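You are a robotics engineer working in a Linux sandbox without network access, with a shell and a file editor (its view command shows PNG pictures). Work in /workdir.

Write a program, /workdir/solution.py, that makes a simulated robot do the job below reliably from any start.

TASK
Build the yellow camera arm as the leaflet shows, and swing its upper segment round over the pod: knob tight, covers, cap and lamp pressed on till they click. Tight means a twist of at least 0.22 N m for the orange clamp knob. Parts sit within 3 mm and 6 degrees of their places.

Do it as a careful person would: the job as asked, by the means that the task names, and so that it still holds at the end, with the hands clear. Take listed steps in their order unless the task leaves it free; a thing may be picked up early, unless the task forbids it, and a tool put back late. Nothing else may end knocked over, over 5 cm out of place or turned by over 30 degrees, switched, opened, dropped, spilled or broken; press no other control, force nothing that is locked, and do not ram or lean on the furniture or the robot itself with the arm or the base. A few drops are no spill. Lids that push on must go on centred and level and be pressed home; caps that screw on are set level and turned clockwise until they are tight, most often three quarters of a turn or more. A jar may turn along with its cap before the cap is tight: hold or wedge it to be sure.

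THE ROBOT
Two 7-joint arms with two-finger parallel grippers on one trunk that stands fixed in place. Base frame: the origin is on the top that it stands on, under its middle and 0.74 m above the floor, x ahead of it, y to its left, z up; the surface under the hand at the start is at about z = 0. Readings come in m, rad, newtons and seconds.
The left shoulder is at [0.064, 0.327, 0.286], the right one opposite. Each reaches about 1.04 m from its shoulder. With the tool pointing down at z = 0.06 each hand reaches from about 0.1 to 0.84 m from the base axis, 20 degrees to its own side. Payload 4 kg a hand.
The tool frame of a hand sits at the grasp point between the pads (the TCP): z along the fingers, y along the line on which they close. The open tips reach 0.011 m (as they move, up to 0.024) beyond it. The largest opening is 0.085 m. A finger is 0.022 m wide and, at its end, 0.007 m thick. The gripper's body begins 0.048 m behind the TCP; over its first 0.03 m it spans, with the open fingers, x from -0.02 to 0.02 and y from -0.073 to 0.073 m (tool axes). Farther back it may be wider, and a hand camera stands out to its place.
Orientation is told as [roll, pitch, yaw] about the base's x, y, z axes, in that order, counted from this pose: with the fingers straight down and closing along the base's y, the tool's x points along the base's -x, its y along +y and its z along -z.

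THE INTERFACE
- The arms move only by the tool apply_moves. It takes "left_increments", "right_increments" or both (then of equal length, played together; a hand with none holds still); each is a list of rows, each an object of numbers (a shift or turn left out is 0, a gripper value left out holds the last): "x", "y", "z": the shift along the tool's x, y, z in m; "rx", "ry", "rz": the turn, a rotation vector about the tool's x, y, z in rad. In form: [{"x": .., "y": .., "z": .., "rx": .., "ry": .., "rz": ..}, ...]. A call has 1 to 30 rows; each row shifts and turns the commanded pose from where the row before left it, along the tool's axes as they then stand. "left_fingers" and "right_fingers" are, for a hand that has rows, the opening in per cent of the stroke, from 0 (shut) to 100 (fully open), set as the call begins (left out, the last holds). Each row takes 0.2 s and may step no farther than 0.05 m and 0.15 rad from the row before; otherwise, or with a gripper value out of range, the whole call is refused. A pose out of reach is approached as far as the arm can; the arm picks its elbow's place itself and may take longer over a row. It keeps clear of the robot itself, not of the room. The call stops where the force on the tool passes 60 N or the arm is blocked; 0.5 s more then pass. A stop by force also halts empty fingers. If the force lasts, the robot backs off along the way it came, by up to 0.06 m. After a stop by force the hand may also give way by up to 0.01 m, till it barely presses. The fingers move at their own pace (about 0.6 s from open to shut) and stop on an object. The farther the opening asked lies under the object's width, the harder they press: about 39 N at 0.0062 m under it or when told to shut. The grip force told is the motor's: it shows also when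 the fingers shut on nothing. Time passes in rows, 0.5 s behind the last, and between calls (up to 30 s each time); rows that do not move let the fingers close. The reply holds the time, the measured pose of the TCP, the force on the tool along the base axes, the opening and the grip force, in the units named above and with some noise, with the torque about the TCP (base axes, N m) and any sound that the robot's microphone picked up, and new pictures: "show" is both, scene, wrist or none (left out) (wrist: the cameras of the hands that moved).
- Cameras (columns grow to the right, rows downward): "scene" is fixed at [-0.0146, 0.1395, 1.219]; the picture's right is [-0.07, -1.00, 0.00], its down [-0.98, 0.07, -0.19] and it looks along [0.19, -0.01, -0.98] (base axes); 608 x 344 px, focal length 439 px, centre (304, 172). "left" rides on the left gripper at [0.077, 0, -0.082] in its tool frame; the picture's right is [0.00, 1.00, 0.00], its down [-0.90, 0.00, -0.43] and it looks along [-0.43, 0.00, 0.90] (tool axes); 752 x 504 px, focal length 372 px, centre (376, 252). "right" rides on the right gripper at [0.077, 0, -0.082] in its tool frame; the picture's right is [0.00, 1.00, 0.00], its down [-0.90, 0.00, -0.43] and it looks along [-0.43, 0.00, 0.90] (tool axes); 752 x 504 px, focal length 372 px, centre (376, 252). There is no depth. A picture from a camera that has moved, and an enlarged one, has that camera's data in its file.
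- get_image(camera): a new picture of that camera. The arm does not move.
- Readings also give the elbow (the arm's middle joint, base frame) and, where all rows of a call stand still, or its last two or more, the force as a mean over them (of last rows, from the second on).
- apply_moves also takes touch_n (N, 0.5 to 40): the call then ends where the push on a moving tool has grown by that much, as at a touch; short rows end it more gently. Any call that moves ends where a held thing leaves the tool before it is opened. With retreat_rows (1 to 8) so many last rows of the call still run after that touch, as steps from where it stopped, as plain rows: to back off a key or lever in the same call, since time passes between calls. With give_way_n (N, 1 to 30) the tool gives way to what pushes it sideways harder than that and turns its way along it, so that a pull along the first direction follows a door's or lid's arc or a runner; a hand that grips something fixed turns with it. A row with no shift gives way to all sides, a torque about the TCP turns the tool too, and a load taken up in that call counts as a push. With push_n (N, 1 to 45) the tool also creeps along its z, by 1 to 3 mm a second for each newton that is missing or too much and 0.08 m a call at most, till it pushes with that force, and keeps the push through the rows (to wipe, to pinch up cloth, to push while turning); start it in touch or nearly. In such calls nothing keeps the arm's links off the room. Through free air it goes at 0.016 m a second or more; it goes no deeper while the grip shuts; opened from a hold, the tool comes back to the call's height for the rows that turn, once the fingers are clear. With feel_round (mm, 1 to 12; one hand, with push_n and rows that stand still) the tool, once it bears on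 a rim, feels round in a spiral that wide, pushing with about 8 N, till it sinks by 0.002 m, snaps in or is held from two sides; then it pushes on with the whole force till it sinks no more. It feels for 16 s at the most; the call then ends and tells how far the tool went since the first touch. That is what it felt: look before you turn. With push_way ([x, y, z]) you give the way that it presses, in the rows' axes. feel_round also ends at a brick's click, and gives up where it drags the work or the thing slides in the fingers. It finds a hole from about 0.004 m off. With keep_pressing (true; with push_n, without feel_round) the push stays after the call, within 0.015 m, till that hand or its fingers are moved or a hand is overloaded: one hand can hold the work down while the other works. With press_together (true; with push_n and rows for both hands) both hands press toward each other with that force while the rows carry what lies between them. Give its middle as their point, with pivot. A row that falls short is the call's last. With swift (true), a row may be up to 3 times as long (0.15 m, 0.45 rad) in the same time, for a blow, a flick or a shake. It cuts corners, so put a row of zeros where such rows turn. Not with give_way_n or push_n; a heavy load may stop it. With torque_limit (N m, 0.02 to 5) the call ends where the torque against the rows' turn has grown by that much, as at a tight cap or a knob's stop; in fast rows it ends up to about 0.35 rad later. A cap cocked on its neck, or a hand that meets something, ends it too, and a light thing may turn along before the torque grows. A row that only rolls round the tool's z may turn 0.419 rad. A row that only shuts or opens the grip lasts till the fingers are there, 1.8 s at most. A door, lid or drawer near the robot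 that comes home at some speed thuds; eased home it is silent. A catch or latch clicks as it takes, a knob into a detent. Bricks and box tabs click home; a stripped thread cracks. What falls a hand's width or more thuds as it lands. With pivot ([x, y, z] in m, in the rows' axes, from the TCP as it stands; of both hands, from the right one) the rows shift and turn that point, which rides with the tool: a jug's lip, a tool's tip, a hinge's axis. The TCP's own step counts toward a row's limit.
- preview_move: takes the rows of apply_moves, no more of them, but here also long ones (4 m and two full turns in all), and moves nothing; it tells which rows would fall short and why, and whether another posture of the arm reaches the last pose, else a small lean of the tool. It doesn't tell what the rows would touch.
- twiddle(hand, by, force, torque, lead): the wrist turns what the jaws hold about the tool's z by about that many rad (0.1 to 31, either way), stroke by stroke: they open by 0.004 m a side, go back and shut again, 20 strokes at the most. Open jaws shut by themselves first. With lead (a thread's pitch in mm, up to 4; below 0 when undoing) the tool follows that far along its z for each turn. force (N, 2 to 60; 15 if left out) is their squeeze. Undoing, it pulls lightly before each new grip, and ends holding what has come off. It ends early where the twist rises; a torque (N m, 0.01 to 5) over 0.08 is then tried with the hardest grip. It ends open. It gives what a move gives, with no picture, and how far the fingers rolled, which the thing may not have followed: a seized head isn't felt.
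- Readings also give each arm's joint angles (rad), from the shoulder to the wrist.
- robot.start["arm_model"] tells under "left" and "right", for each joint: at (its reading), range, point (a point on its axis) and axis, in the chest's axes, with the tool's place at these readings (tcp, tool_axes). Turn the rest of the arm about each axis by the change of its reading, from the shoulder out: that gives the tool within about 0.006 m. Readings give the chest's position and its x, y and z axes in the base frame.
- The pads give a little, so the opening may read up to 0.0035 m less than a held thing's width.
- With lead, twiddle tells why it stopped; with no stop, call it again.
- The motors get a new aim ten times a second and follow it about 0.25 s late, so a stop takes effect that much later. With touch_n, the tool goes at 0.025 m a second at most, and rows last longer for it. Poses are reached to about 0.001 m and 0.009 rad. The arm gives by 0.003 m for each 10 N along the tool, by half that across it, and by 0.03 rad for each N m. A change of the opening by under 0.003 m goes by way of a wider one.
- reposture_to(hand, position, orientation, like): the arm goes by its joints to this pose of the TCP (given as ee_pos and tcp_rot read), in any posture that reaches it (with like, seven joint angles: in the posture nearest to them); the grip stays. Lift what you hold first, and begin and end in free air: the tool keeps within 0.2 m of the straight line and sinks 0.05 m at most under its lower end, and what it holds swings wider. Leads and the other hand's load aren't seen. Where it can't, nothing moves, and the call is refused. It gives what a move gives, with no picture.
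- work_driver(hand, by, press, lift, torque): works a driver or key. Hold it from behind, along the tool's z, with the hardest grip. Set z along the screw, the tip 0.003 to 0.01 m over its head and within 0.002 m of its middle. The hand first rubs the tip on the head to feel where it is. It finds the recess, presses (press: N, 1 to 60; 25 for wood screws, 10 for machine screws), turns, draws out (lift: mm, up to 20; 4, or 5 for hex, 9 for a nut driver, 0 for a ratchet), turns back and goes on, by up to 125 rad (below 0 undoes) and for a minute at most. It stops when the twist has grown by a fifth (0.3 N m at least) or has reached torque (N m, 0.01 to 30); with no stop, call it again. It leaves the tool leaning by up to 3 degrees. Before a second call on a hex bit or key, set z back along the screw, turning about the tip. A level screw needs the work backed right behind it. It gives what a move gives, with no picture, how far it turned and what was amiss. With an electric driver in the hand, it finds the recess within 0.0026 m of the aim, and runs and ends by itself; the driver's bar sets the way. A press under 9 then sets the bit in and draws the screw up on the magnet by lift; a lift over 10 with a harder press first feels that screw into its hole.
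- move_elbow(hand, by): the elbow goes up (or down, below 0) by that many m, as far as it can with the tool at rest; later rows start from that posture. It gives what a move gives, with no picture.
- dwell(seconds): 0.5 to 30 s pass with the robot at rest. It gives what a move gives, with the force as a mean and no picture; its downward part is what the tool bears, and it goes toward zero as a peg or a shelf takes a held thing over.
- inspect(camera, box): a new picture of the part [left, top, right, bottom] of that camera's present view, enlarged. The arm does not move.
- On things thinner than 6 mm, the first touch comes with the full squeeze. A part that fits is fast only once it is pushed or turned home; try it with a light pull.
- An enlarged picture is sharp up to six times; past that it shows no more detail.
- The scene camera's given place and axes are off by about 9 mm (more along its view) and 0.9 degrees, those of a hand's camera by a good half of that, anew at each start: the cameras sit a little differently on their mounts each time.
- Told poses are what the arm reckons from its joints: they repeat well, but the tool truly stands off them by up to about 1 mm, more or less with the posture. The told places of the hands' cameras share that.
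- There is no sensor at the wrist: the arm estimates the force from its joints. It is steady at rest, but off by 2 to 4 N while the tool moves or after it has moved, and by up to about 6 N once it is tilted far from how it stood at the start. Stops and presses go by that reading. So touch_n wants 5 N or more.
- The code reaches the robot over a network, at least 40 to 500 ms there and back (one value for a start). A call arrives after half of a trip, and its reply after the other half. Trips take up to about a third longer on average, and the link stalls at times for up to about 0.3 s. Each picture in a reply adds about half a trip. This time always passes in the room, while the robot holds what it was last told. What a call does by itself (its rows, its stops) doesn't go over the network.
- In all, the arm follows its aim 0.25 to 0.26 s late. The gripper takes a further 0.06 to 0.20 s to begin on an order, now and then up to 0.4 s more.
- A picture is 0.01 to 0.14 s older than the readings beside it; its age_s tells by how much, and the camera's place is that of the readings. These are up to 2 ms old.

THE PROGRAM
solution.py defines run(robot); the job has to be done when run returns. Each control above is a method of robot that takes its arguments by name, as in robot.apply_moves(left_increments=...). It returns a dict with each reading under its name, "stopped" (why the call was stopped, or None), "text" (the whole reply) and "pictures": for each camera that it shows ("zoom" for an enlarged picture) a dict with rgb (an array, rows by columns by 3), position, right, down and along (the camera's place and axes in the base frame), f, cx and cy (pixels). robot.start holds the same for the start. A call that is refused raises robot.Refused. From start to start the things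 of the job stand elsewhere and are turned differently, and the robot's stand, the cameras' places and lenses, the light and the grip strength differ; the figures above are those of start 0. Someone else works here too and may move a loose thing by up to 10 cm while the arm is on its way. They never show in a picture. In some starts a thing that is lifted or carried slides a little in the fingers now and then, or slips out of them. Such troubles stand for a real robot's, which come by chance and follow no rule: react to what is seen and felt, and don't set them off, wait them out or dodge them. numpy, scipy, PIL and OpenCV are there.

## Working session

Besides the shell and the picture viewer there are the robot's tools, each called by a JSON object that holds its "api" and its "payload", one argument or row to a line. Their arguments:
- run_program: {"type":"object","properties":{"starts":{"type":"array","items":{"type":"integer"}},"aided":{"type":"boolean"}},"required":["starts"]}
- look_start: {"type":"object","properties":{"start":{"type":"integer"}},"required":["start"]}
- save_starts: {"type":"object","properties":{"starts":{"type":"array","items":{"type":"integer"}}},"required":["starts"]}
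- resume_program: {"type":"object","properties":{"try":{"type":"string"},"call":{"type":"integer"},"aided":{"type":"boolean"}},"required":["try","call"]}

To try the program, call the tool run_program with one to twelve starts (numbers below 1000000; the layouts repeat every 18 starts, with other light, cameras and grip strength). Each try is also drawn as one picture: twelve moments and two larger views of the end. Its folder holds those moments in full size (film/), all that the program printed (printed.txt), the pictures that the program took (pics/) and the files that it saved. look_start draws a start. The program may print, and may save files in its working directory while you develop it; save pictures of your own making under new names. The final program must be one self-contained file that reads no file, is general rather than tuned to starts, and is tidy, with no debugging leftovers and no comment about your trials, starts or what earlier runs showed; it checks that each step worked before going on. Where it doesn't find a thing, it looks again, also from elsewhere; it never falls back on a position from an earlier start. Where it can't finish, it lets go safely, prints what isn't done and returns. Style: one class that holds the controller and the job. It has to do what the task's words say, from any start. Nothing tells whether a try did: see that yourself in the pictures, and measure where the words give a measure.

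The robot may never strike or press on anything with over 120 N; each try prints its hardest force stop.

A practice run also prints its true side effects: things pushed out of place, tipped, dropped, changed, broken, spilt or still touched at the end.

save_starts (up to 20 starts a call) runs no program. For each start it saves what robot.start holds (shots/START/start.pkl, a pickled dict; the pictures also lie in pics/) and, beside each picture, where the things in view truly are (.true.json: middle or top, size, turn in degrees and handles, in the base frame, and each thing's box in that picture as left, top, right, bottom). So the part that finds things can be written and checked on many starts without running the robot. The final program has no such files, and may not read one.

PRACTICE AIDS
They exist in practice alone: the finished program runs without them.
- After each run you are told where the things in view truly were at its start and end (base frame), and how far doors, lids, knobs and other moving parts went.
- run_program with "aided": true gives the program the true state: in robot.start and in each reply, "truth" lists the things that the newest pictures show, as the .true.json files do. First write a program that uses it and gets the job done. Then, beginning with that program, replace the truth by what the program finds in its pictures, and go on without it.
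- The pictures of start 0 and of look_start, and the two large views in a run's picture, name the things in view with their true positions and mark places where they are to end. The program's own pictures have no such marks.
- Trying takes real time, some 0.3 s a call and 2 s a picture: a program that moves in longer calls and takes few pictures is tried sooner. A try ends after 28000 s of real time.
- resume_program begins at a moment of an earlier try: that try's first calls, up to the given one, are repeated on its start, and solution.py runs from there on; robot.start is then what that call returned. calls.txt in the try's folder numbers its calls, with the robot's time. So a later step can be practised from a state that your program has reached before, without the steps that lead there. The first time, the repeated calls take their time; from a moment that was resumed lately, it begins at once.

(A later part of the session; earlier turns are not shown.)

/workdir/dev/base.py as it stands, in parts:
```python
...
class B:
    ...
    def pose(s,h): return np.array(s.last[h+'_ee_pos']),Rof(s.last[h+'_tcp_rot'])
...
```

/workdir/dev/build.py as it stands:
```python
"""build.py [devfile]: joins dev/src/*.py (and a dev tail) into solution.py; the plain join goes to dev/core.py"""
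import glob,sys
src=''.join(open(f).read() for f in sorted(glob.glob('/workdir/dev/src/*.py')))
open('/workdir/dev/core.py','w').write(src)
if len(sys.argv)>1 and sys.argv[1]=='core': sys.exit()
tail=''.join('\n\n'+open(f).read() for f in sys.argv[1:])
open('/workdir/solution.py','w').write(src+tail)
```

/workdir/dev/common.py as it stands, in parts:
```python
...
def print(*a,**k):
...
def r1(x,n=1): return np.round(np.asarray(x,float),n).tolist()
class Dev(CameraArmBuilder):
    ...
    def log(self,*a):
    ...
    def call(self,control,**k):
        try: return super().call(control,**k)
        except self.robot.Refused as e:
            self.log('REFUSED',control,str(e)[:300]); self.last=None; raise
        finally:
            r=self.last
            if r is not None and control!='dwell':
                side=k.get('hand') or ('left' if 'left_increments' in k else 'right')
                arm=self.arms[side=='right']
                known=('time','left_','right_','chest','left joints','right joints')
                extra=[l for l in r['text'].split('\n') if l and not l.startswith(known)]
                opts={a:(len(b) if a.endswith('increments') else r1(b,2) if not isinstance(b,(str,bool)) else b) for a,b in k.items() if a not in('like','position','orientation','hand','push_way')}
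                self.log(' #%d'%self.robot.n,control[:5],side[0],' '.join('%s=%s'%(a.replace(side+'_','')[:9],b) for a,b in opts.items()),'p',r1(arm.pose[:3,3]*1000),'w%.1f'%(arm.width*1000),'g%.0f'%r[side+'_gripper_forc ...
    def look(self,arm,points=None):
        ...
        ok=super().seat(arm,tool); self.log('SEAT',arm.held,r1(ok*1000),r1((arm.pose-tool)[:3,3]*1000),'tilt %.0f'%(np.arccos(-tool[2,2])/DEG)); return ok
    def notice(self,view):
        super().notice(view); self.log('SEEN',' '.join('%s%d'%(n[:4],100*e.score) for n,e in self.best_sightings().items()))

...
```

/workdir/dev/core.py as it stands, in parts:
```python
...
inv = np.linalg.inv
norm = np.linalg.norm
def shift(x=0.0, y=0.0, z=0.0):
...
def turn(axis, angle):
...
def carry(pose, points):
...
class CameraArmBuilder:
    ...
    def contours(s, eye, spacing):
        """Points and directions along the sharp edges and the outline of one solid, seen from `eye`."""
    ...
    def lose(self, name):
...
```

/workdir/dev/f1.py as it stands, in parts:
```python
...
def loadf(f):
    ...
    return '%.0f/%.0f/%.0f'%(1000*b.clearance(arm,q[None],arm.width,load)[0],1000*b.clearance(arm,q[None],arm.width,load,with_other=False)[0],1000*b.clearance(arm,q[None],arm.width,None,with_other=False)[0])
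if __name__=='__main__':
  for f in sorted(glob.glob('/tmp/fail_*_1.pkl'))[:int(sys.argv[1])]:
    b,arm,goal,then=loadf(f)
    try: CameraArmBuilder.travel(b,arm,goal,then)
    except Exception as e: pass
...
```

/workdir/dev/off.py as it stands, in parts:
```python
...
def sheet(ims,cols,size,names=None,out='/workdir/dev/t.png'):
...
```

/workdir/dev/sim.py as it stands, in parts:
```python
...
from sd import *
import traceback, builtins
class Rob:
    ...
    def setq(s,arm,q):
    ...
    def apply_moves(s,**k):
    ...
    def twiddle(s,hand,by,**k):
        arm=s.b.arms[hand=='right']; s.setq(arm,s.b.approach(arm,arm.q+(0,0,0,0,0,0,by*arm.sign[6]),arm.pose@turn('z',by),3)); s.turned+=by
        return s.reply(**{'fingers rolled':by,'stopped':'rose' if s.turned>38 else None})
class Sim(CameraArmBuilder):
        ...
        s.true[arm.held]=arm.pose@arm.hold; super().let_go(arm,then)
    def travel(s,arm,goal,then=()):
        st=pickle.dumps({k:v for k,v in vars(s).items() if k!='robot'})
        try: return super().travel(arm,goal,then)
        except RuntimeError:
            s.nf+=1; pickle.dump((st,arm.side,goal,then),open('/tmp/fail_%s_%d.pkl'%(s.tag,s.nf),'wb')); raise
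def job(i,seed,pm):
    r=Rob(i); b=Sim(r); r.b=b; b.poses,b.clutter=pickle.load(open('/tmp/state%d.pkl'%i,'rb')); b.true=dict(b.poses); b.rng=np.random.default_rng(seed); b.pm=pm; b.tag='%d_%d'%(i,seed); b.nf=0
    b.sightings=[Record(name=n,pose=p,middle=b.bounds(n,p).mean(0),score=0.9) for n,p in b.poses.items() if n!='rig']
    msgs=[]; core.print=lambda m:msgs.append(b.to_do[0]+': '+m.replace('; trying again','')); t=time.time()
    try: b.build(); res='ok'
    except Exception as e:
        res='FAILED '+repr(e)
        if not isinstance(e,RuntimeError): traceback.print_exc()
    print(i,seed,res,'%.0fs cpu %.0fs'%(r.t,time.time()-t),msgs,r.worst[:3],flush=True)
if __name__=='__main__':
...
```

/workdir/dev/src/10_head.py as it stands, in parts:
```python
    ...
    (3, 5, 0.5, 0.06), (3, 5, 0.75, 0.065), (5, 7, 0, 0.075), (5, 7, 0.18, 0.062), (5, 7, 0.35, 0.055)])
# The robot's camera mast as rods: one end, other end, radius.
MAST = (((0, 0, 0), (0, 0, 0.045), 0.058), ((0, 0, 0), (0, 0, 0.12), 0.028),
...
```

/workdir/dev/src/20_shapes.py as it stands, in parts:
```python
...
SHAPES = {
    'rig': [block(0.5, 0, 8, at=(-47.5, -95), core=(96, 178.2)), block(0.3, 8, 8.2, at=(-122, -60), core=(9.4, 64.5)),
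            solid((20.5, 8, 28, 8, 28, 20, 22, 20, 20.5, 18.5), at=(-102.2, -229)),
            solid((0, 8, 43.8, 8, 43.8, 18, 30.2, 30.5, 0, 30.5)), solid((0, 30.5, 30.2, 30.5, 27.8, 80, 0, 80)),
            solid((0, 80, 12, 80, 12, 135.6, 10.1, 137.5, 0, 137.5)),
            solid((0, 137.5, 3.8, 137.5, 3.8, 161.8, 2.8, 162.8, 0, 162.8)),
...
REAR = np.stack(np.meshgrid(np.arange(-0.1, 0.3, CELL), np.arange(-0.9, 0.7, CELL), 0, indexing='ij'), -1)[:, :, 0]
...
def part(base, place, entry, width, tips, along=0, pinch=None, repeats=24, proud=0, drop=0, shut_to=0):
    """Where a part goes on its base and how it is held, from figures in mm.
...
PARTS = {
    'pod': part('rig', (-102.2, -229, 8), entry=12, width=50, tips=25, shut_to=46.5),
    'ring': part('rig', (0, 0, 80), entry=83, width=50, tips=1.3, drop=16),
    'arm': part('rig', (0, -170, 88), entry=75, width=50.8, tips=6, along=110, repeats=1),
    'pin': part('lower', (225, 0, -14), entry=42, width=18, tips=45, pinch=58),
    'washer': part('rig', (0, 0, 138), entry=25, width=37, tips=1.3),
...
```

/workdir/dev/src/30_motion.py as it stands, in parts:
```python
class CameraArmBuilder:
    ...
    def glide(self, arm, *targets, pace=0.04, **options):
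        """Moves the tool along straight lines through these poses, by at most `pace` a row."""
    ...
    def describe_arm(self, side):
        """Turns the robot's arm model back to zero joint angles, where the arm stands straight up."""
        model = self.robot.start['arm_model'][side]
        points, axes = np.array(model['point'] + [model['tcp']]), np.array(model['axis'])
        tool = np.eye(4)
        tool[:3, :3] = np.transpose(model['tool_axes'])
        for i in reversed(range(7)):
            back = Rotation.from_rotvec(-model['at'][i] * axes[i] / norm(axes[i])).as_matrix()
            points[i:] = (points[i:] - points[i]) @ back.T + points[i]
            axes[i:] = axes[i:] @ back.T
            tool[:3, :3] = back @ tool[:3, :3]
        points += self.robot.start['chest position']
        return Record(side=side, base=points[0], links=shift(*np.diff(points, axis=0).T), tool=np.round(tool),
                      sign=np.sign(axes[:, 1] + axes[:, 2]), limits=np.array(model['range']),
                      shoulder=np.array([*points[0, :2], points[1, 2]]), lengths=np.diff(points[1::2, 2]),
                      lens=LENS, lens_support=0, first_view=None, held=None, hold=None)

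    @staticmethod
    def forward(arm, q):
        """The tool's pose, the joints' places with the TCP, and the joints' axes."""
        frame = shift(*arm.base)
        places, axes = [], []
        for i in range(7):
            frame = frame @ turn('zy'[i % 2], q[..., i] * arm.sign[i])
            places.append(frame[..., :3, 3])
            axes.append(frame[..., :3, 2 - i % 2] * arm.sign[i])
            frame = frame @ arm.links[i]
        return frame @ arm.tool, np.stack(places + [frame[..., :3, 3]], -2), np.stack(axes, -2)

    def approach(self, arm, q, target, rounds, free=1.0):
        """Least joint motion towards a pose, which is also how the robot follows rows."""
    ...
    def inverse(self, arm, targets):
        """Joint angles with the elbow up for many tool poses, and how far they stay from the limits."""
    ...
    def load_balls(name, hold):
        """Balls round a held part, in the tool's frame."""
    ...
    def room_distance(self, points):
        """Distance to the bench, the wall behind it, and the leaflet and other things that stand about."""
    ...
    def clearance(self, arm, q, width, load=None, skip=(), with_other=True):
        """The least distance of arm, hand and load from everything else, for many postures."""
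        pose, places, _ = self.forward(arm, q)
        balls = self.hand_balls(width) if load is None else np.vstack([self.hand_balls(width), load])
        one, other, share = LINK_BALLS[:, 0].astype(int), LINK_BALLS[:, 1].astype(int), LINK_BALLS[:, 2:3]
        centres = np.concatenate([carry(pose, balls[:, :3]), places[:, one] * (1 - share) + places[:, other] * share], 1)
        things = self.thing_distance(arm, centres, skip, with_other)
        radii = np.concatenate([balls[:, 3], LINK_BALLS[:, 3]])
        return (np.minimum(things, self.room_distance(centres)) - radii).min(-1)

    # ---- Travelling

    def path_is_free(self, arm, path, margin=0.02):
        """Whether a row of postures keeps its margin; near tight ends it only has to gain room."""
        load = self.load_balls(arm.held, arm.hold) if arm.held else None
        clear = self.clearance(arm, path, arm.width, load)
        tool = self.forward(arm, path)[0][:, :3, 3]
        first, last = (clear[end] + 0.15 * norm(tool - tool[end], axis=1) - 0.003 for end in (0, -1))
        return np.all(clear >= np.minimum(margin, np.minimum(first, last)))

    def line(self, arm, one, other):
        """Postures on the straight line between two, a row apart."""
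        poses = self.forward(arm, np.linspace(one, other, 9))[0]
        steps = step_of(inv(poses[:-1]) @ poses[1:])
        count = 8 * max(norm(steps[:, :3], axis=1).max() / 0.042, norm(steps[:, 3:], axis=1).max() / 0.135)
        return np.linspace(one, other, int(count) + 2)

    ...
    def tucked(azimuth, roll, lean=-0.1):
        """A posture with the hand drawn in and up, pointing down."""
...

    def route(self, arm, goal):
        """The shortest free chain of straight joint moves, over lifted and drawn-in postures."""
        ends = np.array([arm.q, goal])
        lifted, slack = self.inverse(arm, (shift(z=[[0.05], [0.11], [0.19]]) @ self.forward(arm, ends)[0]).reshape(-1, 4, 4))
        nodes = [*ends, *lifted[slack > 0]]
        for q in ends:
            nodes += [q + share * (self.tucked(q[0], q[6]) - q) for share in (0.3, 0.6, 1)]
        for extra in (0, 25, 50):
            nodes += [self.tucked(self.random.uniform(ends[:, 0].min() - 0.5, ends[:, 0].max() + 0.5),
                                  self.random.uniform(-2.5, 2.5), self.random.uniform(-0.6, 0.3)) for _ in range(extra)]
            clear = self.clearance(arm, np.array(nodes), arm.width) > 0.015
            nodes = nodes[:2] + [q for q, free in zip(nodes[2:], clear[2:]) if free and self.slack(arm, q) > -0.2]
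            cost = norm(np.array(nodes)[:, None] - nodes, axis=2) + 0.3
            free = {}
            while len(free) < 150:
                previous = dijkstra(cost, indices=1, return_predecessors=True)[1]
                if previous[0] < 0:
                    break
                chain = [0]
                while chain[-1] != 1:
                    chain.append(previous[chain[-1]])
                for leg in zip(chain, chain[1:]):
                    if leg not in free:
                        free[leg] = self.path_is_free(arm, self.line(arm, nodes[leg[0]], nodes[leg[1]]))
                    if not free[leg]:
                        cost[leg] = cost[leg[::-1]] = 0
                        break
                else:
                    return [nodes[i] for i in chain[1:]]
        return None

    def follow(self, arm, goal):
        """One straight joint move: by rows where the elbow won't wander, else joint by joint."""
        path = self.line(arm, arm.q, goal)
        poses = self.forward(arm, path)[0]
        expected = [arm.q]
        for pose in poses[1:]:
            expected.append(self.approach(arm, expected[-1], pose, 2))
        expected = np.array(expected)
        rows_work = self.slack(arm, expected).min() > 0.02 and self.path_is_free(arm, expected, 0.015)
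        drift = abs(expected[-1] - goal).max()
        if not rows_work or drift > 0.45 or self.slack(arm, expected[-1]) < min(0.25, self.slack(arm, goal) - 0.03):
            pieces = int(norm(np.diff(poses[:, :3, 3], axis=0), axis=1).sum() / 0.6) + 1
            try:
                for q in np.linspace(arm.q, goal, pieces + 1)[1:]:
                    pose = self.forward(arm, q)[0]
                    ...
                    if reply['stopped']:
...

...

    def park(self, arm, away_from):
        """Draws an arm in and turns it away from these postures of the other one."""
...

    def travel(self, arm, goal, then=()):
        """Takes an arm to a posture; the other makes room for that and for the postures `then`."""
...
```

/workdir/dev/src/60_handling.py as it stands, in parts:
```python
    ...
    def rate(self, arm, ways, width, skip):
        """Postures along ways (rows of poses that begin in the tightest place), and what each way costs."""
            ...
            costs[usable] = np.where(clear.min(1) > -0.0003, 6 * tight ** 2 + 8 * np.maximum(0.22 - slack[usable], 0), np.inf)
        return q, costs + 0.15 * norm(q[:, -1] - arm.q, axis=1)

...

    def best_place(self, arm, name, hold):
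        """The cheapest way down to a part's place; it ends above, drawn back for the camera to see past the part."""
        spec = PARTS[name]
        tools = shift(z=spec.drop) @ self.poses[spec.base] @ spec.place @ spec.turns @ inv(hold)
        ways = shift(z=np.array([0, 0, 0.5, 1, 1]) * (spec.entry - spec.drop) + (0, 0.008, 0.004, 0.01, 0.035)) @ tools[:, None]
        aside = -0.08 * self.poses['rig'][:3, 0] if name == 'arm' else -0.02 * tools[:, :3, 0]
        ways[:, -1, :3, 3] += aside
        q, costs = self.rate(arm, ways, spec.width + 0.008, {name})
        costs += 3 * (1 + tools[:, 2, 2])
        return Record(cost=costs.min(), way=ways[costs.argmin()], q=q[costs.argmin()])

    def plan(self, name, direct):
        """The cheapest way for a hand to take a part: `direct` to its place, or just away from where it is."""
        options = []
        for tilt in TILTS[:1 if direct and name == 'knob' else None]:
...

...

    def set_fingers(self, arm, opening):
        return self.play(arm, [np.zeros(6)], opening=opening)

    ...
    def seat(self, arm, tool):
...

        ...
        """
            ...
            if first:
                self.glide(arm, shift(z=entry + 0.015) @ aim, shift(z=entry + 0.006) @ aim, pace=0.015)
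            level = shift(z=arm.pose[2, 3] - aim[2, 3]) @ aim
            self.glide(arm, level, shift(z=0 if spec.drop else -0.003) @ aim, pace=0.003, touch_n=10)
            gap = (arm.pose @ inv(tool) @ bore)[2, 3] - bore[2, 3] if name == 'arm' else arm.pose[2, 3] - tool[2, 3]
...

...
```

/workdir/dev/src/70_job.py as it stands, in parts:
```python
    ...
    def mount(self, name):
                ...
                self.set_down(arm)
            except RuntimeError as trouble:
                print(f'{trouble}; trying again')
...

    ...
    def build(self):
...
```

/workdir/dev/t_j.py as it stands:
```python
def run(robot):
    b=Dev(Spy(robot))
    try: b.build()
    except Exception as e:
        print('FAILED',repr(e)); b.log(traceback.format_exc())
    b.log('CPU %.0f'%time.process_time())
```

```bash
cd /workdir/dev; python3 - <<'EOF'
p='src/30_motion.py'; s=open(p).read()
a=s.index("    def park(")
s=s[:a]+'''    def travel(self, arm, goal):
        """Takes an arm to a posture, once the other one is out of the way."""
        other = self.other(arm)
        for mover, posture in ((other, self.tucked(-1.9, np.clip(other.q[6], -2, 2), 0.25)), (arm, goal)):
            if mover is other and other.q[0] < -1.5:
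                continue
            chain = self.route(mover, posture)
            if chain is None:
                raise RuntimeError(f'no free way for the {mover.side} arm')
            for q in chain:
                reply = self.follow(mover, q)
                if reply['stopped'] or norm(mover.pose - self.forward(mover, q)[0]) > 0.06:
                    raise RuntimeError(f'the {mover.side} arm was held up on its way')
'''
s=s.replace("""        for extra in (0, 25, 50):
            nodes += [self.tucked(self.random.uniform(ends[:, 0].min() - 0.5, ends[:, 0].max() + 0.5),
                                  self.random.uniform(-2.5, 2.5), self.random.uniform(-0.6, 0.3)) for _ in range(extra)]
            clear = self.clearance(arm, np.array(nodes), arm.width) > 0.015
""","""        for extra, margin in ((0, 0.02), (20, 0.02), (30, 0.012), (40, 0.005)):
            nodes += [self.tucked(self.random.uniform(ends[:, 0].min() - 0.5, ends[:, 0].max() + 0.5),
                                  self.random.uniform(-2.5, 2.5), self.random.uniform(-0.6, 0.3)) for _ in range(extra)]
            nodes += [nodes[i % 8] + self.random.normal(0, 0.15, 7) * (1, 1, 0, 1, 1, 1, 2) for i in range(extra)]
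            clear = self.clearance(arm, np.array(nodes), arm.width) > margin - 0.005
""")
s=s.replace("free[leg] = self.path_is_free(arm, self.line(arm, nodes[leg[0]], nodes[leg[1]]))","free[leg] = self.path_is_free(arm, self.line(arm, nodes[leg[0]], nodes[leg[1]]), margin)")
s=s.replace("def path_is_free(self, arm, path, margin=0.02):","def path_is_free(self, arm, path, margin):")
open(p,'w').write(s)

import re
for p in ('src/60_handling.py','src/70_job.py'):
    s=open(p).read()
    s=re.sub(r"self\.travel\(arm, (\w+)\.q\[(-?\d)\], \w+\.q\)",r"self.travel(arm, \1.q[\2])",s)
    open(p,'w').write(s)
p='src/60_handling.py'; s=open(p).read()
a=s.index("    def best_place("); b=s.index("    def plan(")
s=s[:a]+'''    def best_place(self, arm, name, hold):
        """The cheapest way down to a part's place; it ends above and aside, where the camera sees past the part."""
        spec = PARTS[name]
        tools = shift(z=spec.drop) @ self.poses[spec.base] @ spec.place @ spec.turns @ inv(hold)
        aside = -0.08 * self.poses['rig'][:3, 0] if name == 'arm' else -0.02 * tools[:, :3, 0] * (1, 1, 0)
        high = 0.075 if name == 'long' else 0.035
        ways = shift(z=np.array([0, 0, 0.5, 1, 1]) * (spec.entry - spec.drop) + (0, 0.008, 0.004, 0.01, high)) @ tools[:, None]
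        ways[:, -1, :3, 3] += aside
        q, costs = self.rate(arm, ways, spec.width + 0.008, {name})
        room = self.clearance(arm, q[:, -1], spec.width, self.load_balls(name, hold), {name}, with_other=False)
        costs += 3 * (1 + tools[:, 2, 2]) + np.where(room > 0, 0, np.inf)
        return Record(cost=costs.min(), way=ways[costs.argmin()], q=q[costs.argmin()])

'''+s[b:]
s=s.replace("""                self.glide(arm, shift(z=entry + 0.015) @ aim, shift(z=entry + 0.006) @ aim, pace=0.015)
            level = shift(z=arm.pose[2, 3] - aim[2, 3]) @ aim
            self.glide(arm, level, shift(""","""                self.glide(arm, self.abreast(arm, aim), shift(z=entry + 0.006) @ aim, pace=0.015)
            self.glide(arm, self.abreast(arm, aim), shift(""")
s=s.replace("""    def set_fingers(""","""    @staticmethod
    def abreast(arm, pose):
        \"\"\"A pose raised or lowered to the tool's present height.\"\"\"
        return shift(z=arm.pose[2, 3] - pose[2, 3]) @ pose

    def set_fingers(""")
open(p,'w').write(s)

p='sim.py'; s=open(p).read()
s=s.replace("s.setq(arm,s.b.approach(arm,arm.q+(0,0,0,0,0,0,by*arm.sign[6]),arm.pose@turn('z',by),3))","s.apply_moves(**{hand+'_increments':[dict(x=0,y=0,z=0,rx=0,ry=0,rz=by/20)]*20})")
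s=s.replace("def travel(s,arm,goal,then=()):","def travel(s,arm,goal):").replace("super().travel(arm,goal,then)","super().travel(arm,goal)").replace("arm.side,goal,then)","arm.side,goal,())")
s=s.replace("    print(i,seed,res,'%.0fs cpu %.0fs'%(r.t,time.time()-t),msgs,r.worst[:3],flush=True)","""    from collections import Counter
    if res!='ok': pickle.dump((pickle.dumps({k:v for k,v in vars(b).items() if k!='robot'}),'left',None,()),open('/tmp/end_%s.pkl'%b.tag,'wb'))
    print(i,seed,res[:6],*(('%.0fs'%r.t,dict(Counter(msgs)),[(float(w[1]),w[2]) for w in sorted(r.worst)[:1]]) if msgs or r.worst or res!='ok' else ()),end='\\n' if msgs or r.worst or res!='ok' else '; ',flush=True)""")
s=s.replace("traceback.print_exc()","traceback.print_exc(limit=-2)")
open(p,'w').write(s)
EOF
sed -i 's/CameraArmBuilder.travel(b,arm,goal,then)/CameraArmBuilder.travel(b,arm,goal)/' f1.py
cat > sims.sh <<'EOF'
#!/bin/bash
cd /workdir/dev; python3 build.py core; rm -f /tmp/fail_* /tmp/end_*
(timeout 560 python3 sim.py $1 > /tmp/s0.txt 2>&1 & timeout 560 python3 sim.py $2 > /tmp/s1.txt 2>&1; wait); cat /tmp/s0.txt /tmp/s1.txt | sed -e 's/[0-9]* [0-9]* ok; //g' | cut -c1-250; echo; grep -oh ' ok' /tmp/s0.txt /tmp/s1.txt | wc -l
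EOF
chmod +x sims.sh; ./sims.sh "0 2" "1 3"
```

```text
5 0 FAILED 266s {} []
9 0 FAILED 174s {'pod: no free way for the left arm': 2, 'ring: no free way for the left arm': 2, 'arm: no free way for the left arm': 2, 'pin: no free way for the left arm': 8} []
13 0 FAILED 235s {'pod: no free way for the left arm': 1, 'ring: no free way for the left arm': 2, 'washer: no free way for the left arm': 1, 'knob: no free way for the left arm': 8} []
1 2 ok 563s {'pin: no free way for the left arm': 5} []
/workdir/dev/core.py:228: UserWarning: Gimbal lock detected. Setting third angle to zero since it is not possible to uniquely determine all angles.
  reply = self.note(getattr(self.robot, control)(**arguments))
5 2 FAILED 88s {'arm: no free way for the left arm': 1, 'arm: no hand can get at the arm': 7} []
9 2 FAILED 247s {'pod: no free way for the left arm': 4, 'ring: no free way for the left arm': 1, 'arm: no free way for the left arm': 1, 'pin: no free way for the left arm': 6} []
11 2 FAILED 132s {'pin: no hand can get at the pin': 8} []
13 2 ok 711s {'pod: no free way for the left arm': 5, 'washer: no free way for the left arm': 1, 'long: no free way for the left arm': 1} []
5 1 FAILED 298s {'arm: no free way for the left arm': 1} []
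9 1 FAILED 622s {'pod: no free way for the left arm': 4, 'ring: no free way for the left arm': 1, 'arm: no free way for the left arm': 1, 'cap: no free way for the left arm': 1, 'long: no free way for the left arm': 6, 'lamp: no free way for the left
13 1 FAILED 158s {'pod: no free way for the left arm': 5, 'pin: no hand can get at the pin': 8} []
5 3 FAILED 203s {'arm: there is no spot to set the arm down': 1, 'arm: the arm sits badly in the fingers': 2} []
9 3 FAILED 595s {'pod: no free way for the left arm': 4, 'ring: no free way for the left arm': 4, 'arm: no free way for the left arm': 3, 'short: no free way for the left arm': 1, 'sleeve: no free way for the left arm': 8} []
13 3 FAILED 619s {'pod: no free way for the left arm': 5, 'arm: no free way for the left arm': 3, 'washer: no free way for the left arm': 1, 'camera: no free way for the left arm': 1, 'camera: no hand can get at the camera': 7} []
16 3 FAILED 150s {} []

35
```

```bash
cd /workdir/dev; python3 - <<'EOF'
p='src/30_motion.py'; s=open(p).read()
a=s.index("    def travel(")
s=s[:a]+'''    def travel(self, arm, goal):
        """Takes an arm to a posture, after turning the other one away to its own side."""
        other = self.other(arm)
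        if other.q[0] > -1.5 and goal[0] > -1.5:
            rests = np.array([self.tucked(azimuth, np.clip(other.q[6], -2, 2), 0.25) for azimuth in (-1.9, -2.3, -2.7)])
            self.travel(other, rests[np.minimum(self.clearance(other, rests, other.width), 0.04).argmax()])
        chain = self.route(arm, goal)
        if chain is None:
            raise RuntimeError(f'no free way for the {arm.side} arm')
        for q in chain:
            reply = self.follow(arm, q)
            if reply['stopped'] or norm(arm.pose - self.forward(arm, q)[0]) > 0.06:
                raise RuntimeError(f'the {arm.side} arm was held up on its way')
'''
open(p,'w').write(s)
EOF
./sims.sh "0 2" "1 3"; cat > f2.py <<'EOF'
from f1 import *
def top(b,name=None,size=500):
    im=np.full((size,int(size*1.6),3),230,'u1'); sc=size/0.9
    P=lambda p:(np.stack([im.shape[1]/2-p[...,1]*sc,size*0.95-p[...,0]*sc],-1)).astype(np.int32)
    c=carry(b.poses['rig'],REAR[b.clutter<=0])
    for u,v in P(c[::7]): cv2.circle(im,(int(u),int(v)),1,(150,150,150),-1)
    for n,p in b.poses.items():
        for s in SHAPES[n]:
            if s.hollow: continue
            pts=carry(p,b.contours(s,np.array([0,0,9.]),0.004)[:,:3]); cv2.polylines(im,[cv2.convexHull(P(pts))],True,(255,0,0) if n==name else (0,0,160),1)
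        cv2.putText(im,n[:4],tuple(map(int,P(p[:3,3]))),0,0.4,(0,0,0))
    for a in b.arms: cv2.circle(im,tuple(map(int,P(a.shoulder))),int(0.058*sc),(0,120,0),2)
    cv2.circle(im,tuple(map(int,P(np.zeros(3)))),int(0.058*sc),(0,120,0),2)
    return im
if __name__=='__main__':
    fs=sorted(glob.glob('/tmp/end_*'))[:6]; ims=[]
    for f in fs:
        b=loadf(f)[0]; n=b.to_do[0]
        if n in b.true and n not in b.poses: b.poses[n]=b.true[n]
        ims.append(top(b,n,400))
    if os.path.exists('t.png'): os.remove('t.png')
    sheet(ims,2,(640,400),[f[9:-4] for f in fs])
EOF
python3 f2.py
```

```text
5 0 FAILED 266s {} []
9 0 FAILED 7s {'pod: no free way for the left arm': 8} []
13 0 FAILED 7s {'pod: no free way for the left arm': 8} []
1 2 ok 563s {'pin: no free way for the left arm': 5} []
/workdir/dev/core.py:228: UserWarning: Gimbal lock detected. Setting third angle to zero since it is not possible to uniquely determine all angles.
  reply = self.note(getattr(self.robot, control)(**arguments))
5 2 FAILED 88s {'arm: no free way for the left arm': 1, 'arm: no hand can get at the arm': 7} []
9 2 FAILED 0s {'pod: no free way for the left arm': 8} []
11 2 FAILED 132s {'pin: no hand can get at the pin': 8} []
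13 2 FAILED 0s {'pod: no free way for the left arm': 8} []
5 1 FAILED 298s {'arm: no free way for the left arm': 1} []
9 1 FAILED 0s {'pod: no free way for the left arm': 8} []
13 1 FAILED 0s {'pod: no free way for the left arm': 8} []
5 3 FAILED 203s {'arm: there is no spot to set the arm down': 1, 'arm: the arm sits badly in the fingers': 2} []
9 3 FAILED 0s {'pod: no free way for the left arm': 8} []
13 3 FAILED 0s {'pod: no free way for the left arm': 8} []
16 3 FAILED 150s {} []

34
```

View /workdir/dev/t.png

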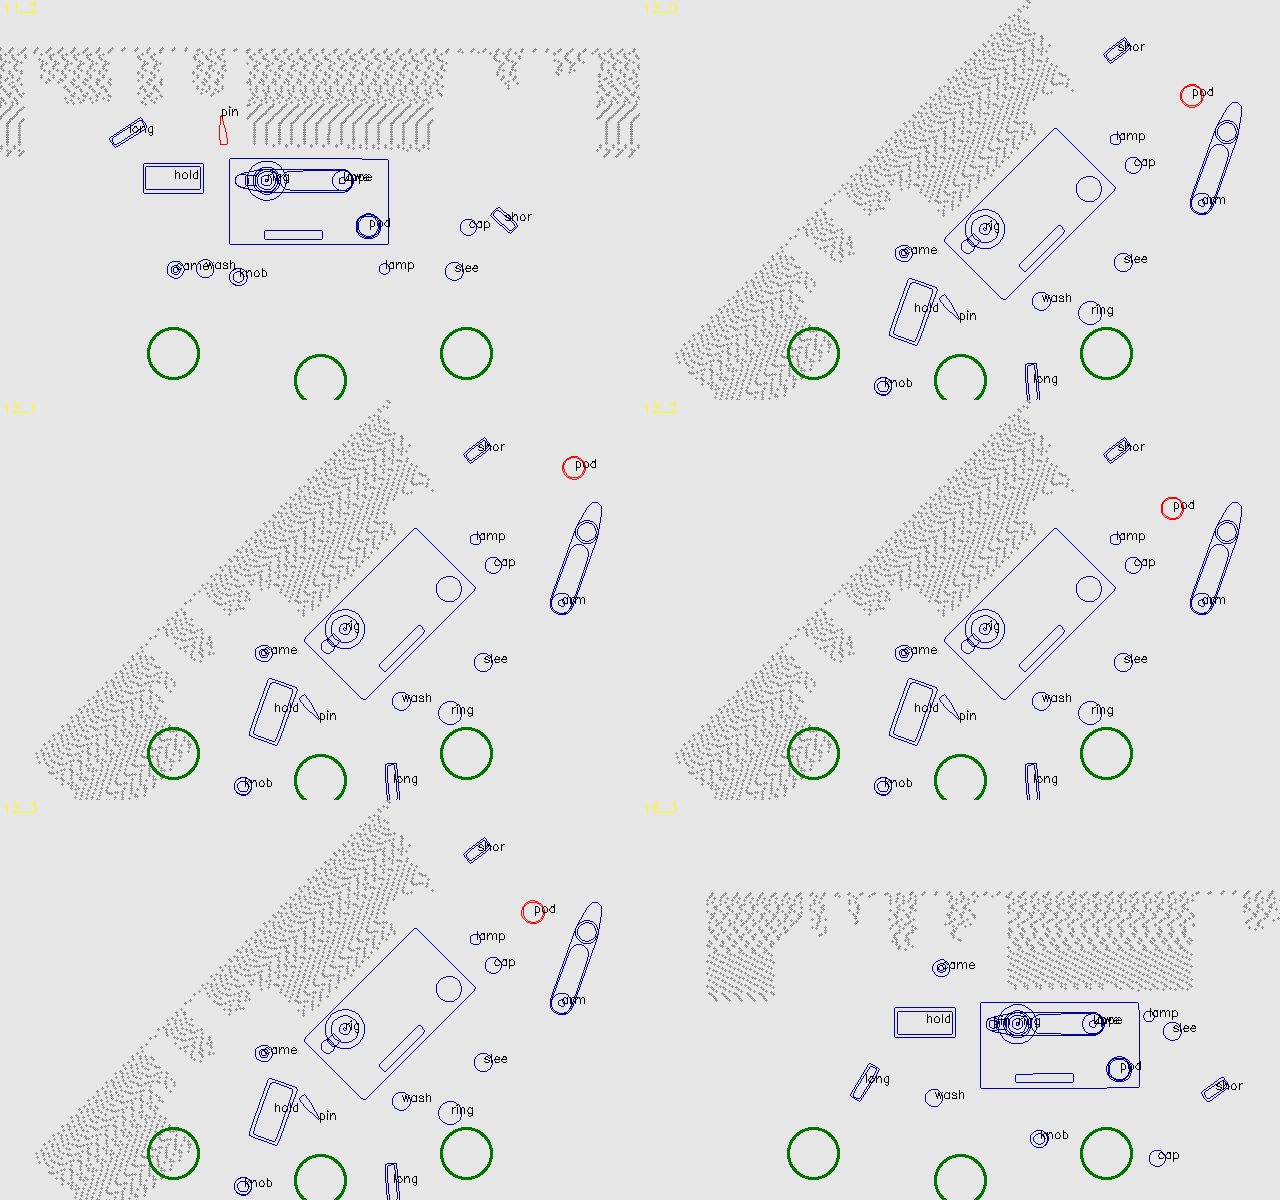

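```bash
cd /workdir/dev; python3 - <<'EOF'
p='src/30_motion.py'; s=open(p).read()
a=s.index("    def travel(")
s=s[:a]+'''    def follow_route(self, arm, chain):
        if chain is None:
            raise RuntimeError(f'no free way for the {arm.side} arm')
        for q in chain:
            reply = self.follow(arm, q)
            if reply['stopped'] or norm(arm.pose - self.forward(arm, q)[0]) > 0.06:
                raise RuntimeError(f'the {arm.side} arm was held up on its way')

    def park(self, arm):
        """Turns an arm away to its own side or, where the wall is too near for that, raises it."""
        roll = np.clip(arm.q[6], -2, 2)
        turned = np.array([self.tucked(azimuth, roll, 0.25) for azimuth in np.linspace(0, -1.9, 8)])
        raised = np.array([(azimuth, -0.1, 0, 0.65, 0, 0.7, roll) for azimuth in (0.4, 0.8, 1.2)])
        if self.clearance(arm, turned, arm.width, with_other=False).min() > 0.01:
            rest = turned[-1]
        else:
            rest = raised[np.minimum(self.clearance(arm, raised, arm.width), 0.05).argmax()]
        self.follow_route(arm, self.route(arm, rest))
        arm.parked = True

    def travel(self, arm, goal):
        """Takes an arm to a posture, once the other one is out of the way."""
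        if not self.other(arm).parked:
            self.park(self.other(arm))
        arm.parked = False
        self.follow_route(arm, self.route(arm, goal))
'''
s=s.replace("held=None, hold=None)","held=None, hold=None, parked=False)")
open(p,'w').write(s)
p='src/60_handling.py'; s=open(p).read()
a=s.index("    def best_place("); b=s.index("    def plan(")
s=s[:a]+'''    def best_place(self, arm, name, hold):
        """The cheapest way down to a part's place; it ends above and aside, where the camera sees past the part."""
        spec, options = PARTS[name], []
        tools = shift(z=spec.drop) @ self.poses[spec.base] @ spec.place @ spec.turns @ inv(hold)
        away = self.poses['rig'][:3, 0] if name == 'arm' else tools[:, :3, 0] * (1, 1, 0)
        for aside, high in ((-0.08, 0.035), (0.08, 0.035), (0, 0.035)) if name == 'arm' else ((-0.02, 0.035), (-0.02, 0.075)):
            ways = shift(z=np.array([0, 0, 0.5, 1, 1]) * (spec.entry - spec.drop) + (0, 0.008, 0.004, 0.01, high)) @ tools[:, None]
            ways[:, -1, :3, 3] += aside * away
            q, costs = self.rate(arm, ways, spec.width + 0.008, {name})
            room = self.clearance(arm, q[:, -1], spec.width, self.load_balls(name, hold), {name}, with_other=False)
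            costs += 3 * (1 + tools[:, 2, 2]) + np.where(room > 0.004, len(options), np.inf)
            options.append(Record(cost=costs.min(), way=ways[costs.argmin()], q=q[costs.argmin()]))
            if options[-1].cost < 1 + len(options):
                break
        return min(options, key=lambda option: option.cost)

'''+s[b:]
open(p,'w').write(s)
p='sim.py'; s=open(p).read()
s=s.replace("print(i,seed,res[:6],","print(i,seed,res[:6]+res[21:50],").replace("import traceback, builtins","import traceback, builtins, warnings; warnings.simplefilter('ignore')")
open(p,'w').write(s)
EOF
./sims.sh "0 2" "1 3"
```

```text
5 0 FAILEDthe arm could not be put in i 190s {'arm: no free way for the right arm': 5} []
9 0 FAILEDthe pin could not be put in i 192s {'pin: no free way for the left arm': 6} []
1 2 ok 563s {'pin: no free way for the left arm': 5} []
5 2 FAILEDthe arm could not be put in i 98s {'arm: no hand can get at the arm': 8} []
9 2 FAILEDthe pin could not be put in i 171s {'pin: no free way for the right arm': 1, 'pin: no hand can get at the pin': 7} []
11 2 FAILEDthe pin could not be put in i 132s {'pin: no hand can get at the pin': 8} []
13 2 ok 629s {'pin: no free way for the right arm': 1, 'pin: the pin sits badly in the fingers': 2, 'knob: no free way for the left arm': 2} []
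5 1 ok 1097s {'arm: no free way for the right arm': 1, 'camera: no free way for the left arm': 2} []
9 1 FAILEDthe pin could not be put in i 177s {'pin: no free way for the left arm': 1, 'pin: no hand can get at the pin': 7} []
13 1 FAILEDthe pin could not be put in i 138s {'pin: no hand can get at the pin': 8} []
5 3 FAILEDthe arm could not be put in i 181s {'arm: no free way for the right arm': 5} []
9 3 FAILEDthe pin could not be put in i 192s {'pin: no free way for the left arm': 6} []
16 3 FAILEDno free way for the left arm' 150s {} []

38
```

```bash
cd /workdir/dev; python3 f1.py 30; python3 f2.py
```

```text
13_2_1 pin r held now 23/23/23 goal 28/28/28 tucked 63/63/63 29/29/29 az 1.1->2.4 other [ 0.9 -0.1]
16_3_1 swing r  now 58/58/58 goal 46/46/46 tucked 63/63/63 63/63/63 az -1.9->0.2 other [0.3 0.6]
1_2_1 pin l held now 17/17/17 goal 15/15/44 tucked 63/63/63 63/63/63 az -0.4->-0.4 other [-1.9   0.25]
5_0_1 arm r held now 31/31/31 goal 31/31/31 tucked -11/-11/-11 63/63/63 az 2.2->1.2 other [ 0.81 -0.1 ]
5_1_1 arm r held now 10/10/10 goal 22/22/22 tucked 40/40/40 56/56/63 az 2.5->1.2 other [ 0.8 -0.1]
5_3_1 arm r held now 21/21/21 goal 31/31/31 tucked -14/-14/-14 63/63/63 az 2.1->1.2 other [ 0.81 -0.1 ]
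9_0_1 pin l held now 23/23/31 goal 29/29/51 tucked 63/63/63 63/63/63 az 2.8->1.6 other [-1.9   0.25]
9_1_1 pin r  now 58/58/58 goal -31/19/19 tucked 63/63/63 31/31/31 az -1.9->1.8 other [2.8  0.59]
9_2_1 pin r  now 46/46/46 goal 35/35/35 tucked 63/63/63 63/63/63 az 1.1->2.8 other [ 0.43 -0.1 ]
9_3_1 pin r  now 58/58/58 goal -29/24/24 tucked 63/63/63 34/34/34 az -1.9->1.8 other [2.79 0.65]
```

View /workdir/dev/t.png

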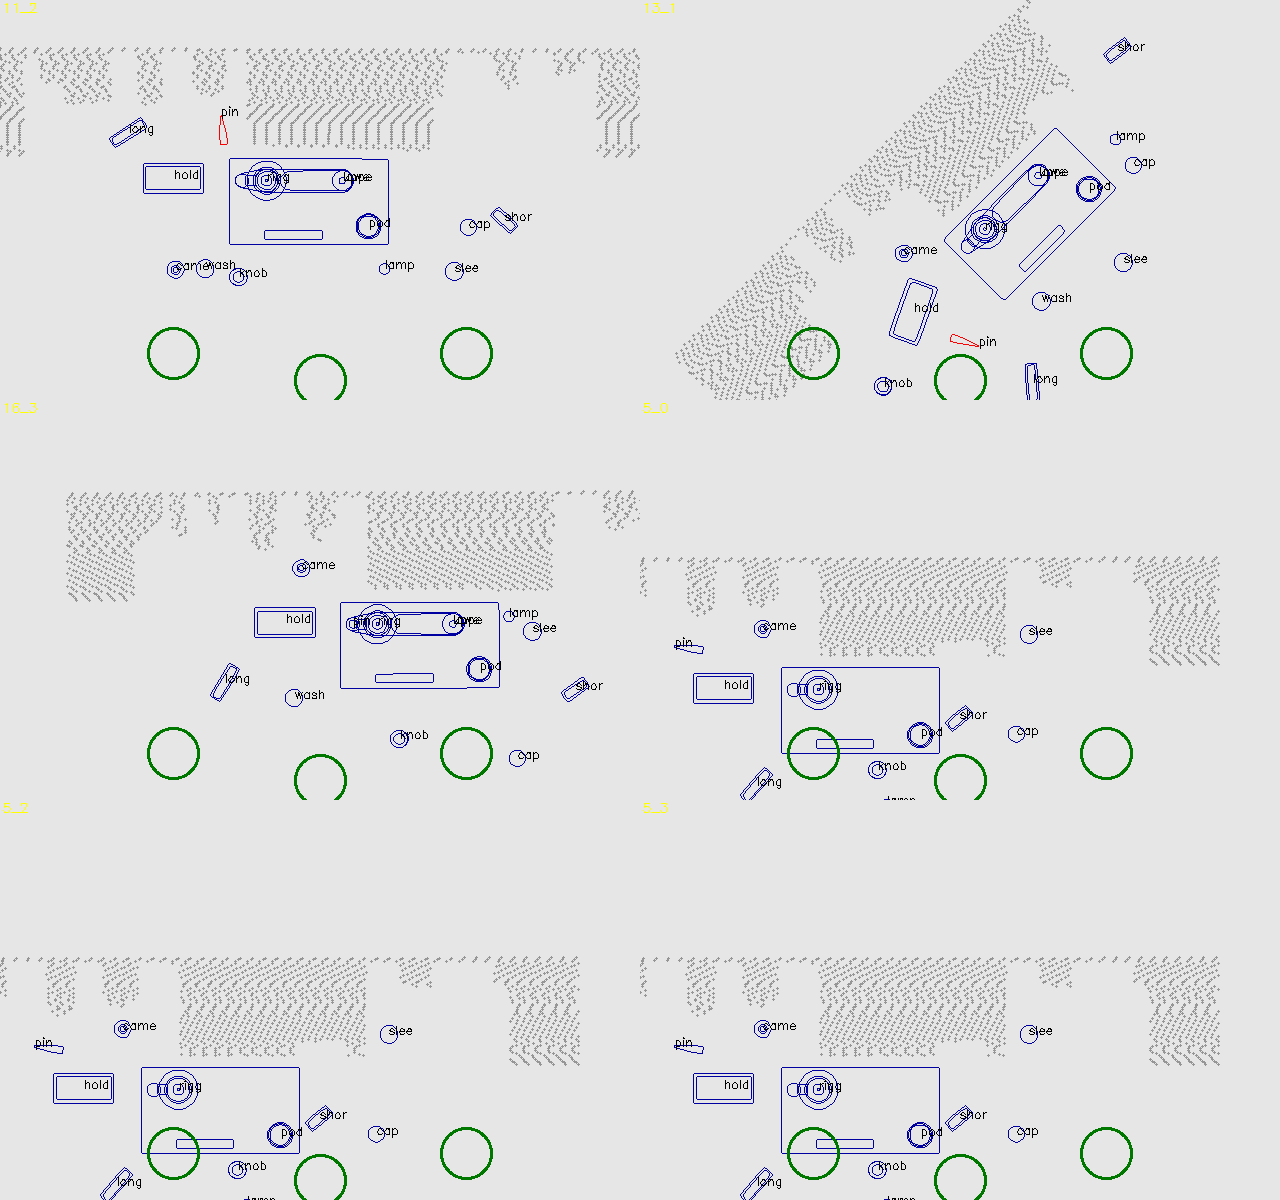

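```bash
cd /workdir/dev; python3 - <<'EOF'
p='src/30_motion.py'; s=open(p).read()
a=s.index("    def path_is_free("); b=s.index("    def line(")
s=s[:a]+'''    def free_part(self, arm, path, ends, margin):
        """A row of postures as far as it keeps its margin; near the tight ends of a trip it only has to gain room."""
        postures = np.vstack([ends, path])
        clear = self.clearance(arm, postures, arm.width, self.load_balls(arm.held, arm.hold) if arm.held else None)
        tool = self.forward(arm, postures)[0][:, :3, 3]
        needed = (clear[:2] - 0.003 + 6 * margin * norm(tool[2:, None] - tool[:2], axis=2)).min(1)
        return path[np.cumprod(clear[2:] >= np.minimum(margin, needed)) > 0]

'''+s[b:]
a=s.index("    def route("); b=s.index("    def follow(")
s=s[:a]+'''    def route(self, arm, goal):
        """A free chain of straight joint moves: trees grow from both ends, at first upwards, till they meet."""
        ends = np.array([arm.q, goal])
        lifted, slack = self.inverse(arm, (shift(z=[[0.06], [0.12], [0.2]]) @ self.forward(arm, ends)[0]).reshape(-1, 4, 4))
        targets = [goal, arm.q, *np.where(slack[:, None] > 0, lifted, np.tile(ends, (3, 1))), *(self.tucked(q[0], q[6]) for q in ends)]
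        trees = [[[q]] for q in ends]

        def grow(tree, target):
            chain = tree[np.argmin(norm((np.array([each[-1] for each in tree]) - target) * JOINT_WEIGHTS, axis=1))]
            path = self.line(arm, chain[-1], target)
            free = self.free_part(arm, path, ends, margin)
            if len(free) == len(path) or len(free) > 3:
                tree.append([*chain, target if len(free) == len(path) else free[len(free) * 2 // 3]])
            return len(free) == len(path)

        for count in range(1200):
            margin, own, opposite = np.clip(0.024 - count * 0.00003, 0.006, 0.02), trees[count % 2], trees[1 - count % 2]
            if count >= len(targets):
                middle = own[self.random.integers(len(own))][-1] if count % 4 < 2 else self.tucked(self.random.uniform(*np.sort(ends[:, 0])), 0)
                targets.append(np.clip(middle + self.random.normal(0, 1, 7) * (0.3, 0.35, 0, 0.35, 0.3, 0.35, 1), *TRAVEL_RANGE))
            grow(own, targets[count])
            if grow(opposite, own[-1][-1]):
                break
        else:
            raise RuntimeError(f'no free way for the {arm.side} arm')
        chain, short = [*trees[0][-1], *trees[1][-1][-2::-1]], [arm.q]
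        while len(chain) > 1:
            paths = ((i, self.line(arm, chain[0], chain[i])) for i in range(len(chain) - 1, 1, -1))
            chain = chain[next((i for i, path in paths if len(self.free_part(arm, path, ends, margin)) == len(path)), 1):]
            short.append(chain[0])
        return short[1:]

'''+s[b:]
s=s.replace("self.path_is_free(arm, expected, 0.015)","len(self.free_part(arm, expected, path[[0, -1]], 0.015)) == len(path)")
s=s.replace('''    def follow_route(self, arm, chain):
        if chain is None:
            raise RuntimeError(f'no free way for the {arm.side} arm')
        for q in chain:''','''    def go(self, arm, goal):
        for q in self.route(arm, goal):''')
s=s.replace("self.follow_route(arm, self.route(arm, rest))","self.go(arm, rest)").replace("self.follow_route(arm, self.route(arm, goal))","self.go(arm, goal)")
s=s.replace("""        return (np.minimum(things, self.room_distance(centres)) - radii).min(-1)
""","""        shoulder, upper = places[:, 1:2], places[:, 3:4] - places[:, 1:2]
        offsets = centres[:, :len(balls)] - shoulder
        along = np.clip(np.sum(offsets * upper, -1, keepdims=True) / arm.lengths[0] ** 2, 0, 1)
        things[:, :len(balls)] = np.minimum(things[:, :len(balls)], norm(offsets - along * upper, axis=-1) - 0.055)
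        return (np.minimum(things, self.room_distance(centres)) - radii).min(-1)
""")
open(p,'w').write(s)
p='src/10_head.py'; s=open(p).read()
s=s.replace("""# The robot's camera mast""","""# How far each joint swings the hand, and the joint angles from which the way points of a trip are drawn.
JOINT_WEIGHTS = np.array([1, 1.3, 1, 1, 0.5, 0.6, 0.25])
TRAVEL_RANGE = np.array([(-2.9, -0.9, -1, 0.6, -2.8, 0.4, -2.8), (2.9, 1.3, 1, 2.35, 2.8, 1.95, 2.8)])
# The robot's camera mast""")
open(p,'w').write(s)
p='src/60_handling.py'; s=open(p).read()
s=s.replace("        return q, costs + 0.15 * norm(q[:, -1] - arm.q, axis=1)","        return q, costs + 0.05 * norm(q[:, -1] - arm.q, axis=1) + 4 * np.maximum(q[:, 0, 0] - 1.6, 0) + 0.3 * arm.parked")
open(p,'w').write(s)
EOF
./sims.sh "0 2" "1 3"; python3 f1.py 30
```

```text
5 2 FAILEDthe arm could not be put in i 110s {'arm: no hand can get at the arm': 8} []
9 2 FAILEDthe pin could not be put in i 253s {'pin: no hand can get at the pin': 8} []
11 2 FAILEDthe pin could not be put in i 132s {'pin: no hand can get at the pin': 8} []
13 1 FAILEDthe pin could not be put in i 138s {'pin: no hand can get at the pin': 8} []

44
```

```bash
cd /workdir/dev; python3 - <<'EOF'
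p='src/30_motion.py'; s=open(p).read()
s=s.replace("""        return path[np.cumprod(clear[2:] >= np.minimum(margin, needed)) > 0]
""","""        height = (tool[:2, 2] - 0.04 + 0.7 * norm((tool[2:, None] - tool[:2])[..., :2], axis=2)).min(1)
        return path[np.cumprod((clear[2:] >= np.minimum(margin, needed)) & (tool[2:, 2] > np.minimum(0.15, height))) > 0]
""").replace("as far as it keeps its margin; near","as far as it keeps its margin and height; near")
open(p,'w').write(s)
p='src/70_job.py'; s=open(p).read()
s=s.replace("            except RuntimeError as trouble:","            except (RuntimeError, self.robot.Refused) as trouble:")
open(p,'w').write(s)
p='common.py'; s=open(p).read()
s=s.replace("'STOP' if r['stopped'] else '',","('q',r1(arm.q,2)) if control=='twiddle' else '','STOP' if r['stopped'] else '',")
s=s.replace("""    def notice(self,view):""","""    def lose(self,name):
        self.log('LOSE',name); super().lose(name)
    def notice(self,view):""")
s=s.replace("""    b.log('CPU %.0f'%time.process_time())""","")
open(p,'w').write(s)
EOF
./sims.sh "0 4" "5 6"; python3 build.py common.py t_j.py
```

```text
15 0 FAILEDthe knob could not be put in  371s {} []
5 4 FAILEDthe short could not be put in 878s {'short: no hand can get at the short': 8} []
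2 5 FAILEDthe pin could not be put in i 140s {'pin: no hand can get at the pin': 8} []
5 5 FAILEDthe arm could not be put in i 124s {'arm: no hand can get at the arm': 8} []
9 5 FAILEDthe pin could not be put in i 177s {'pin: no hand can get at the pin': 8} []
2 6 FAILEDthe short could not be put in 413s {'short: no hand can get at the short': 8} []
16 6 FAILEDthe pin could not be put in i 132s {'pin: no hand can get at the pin': 8} []

41
```

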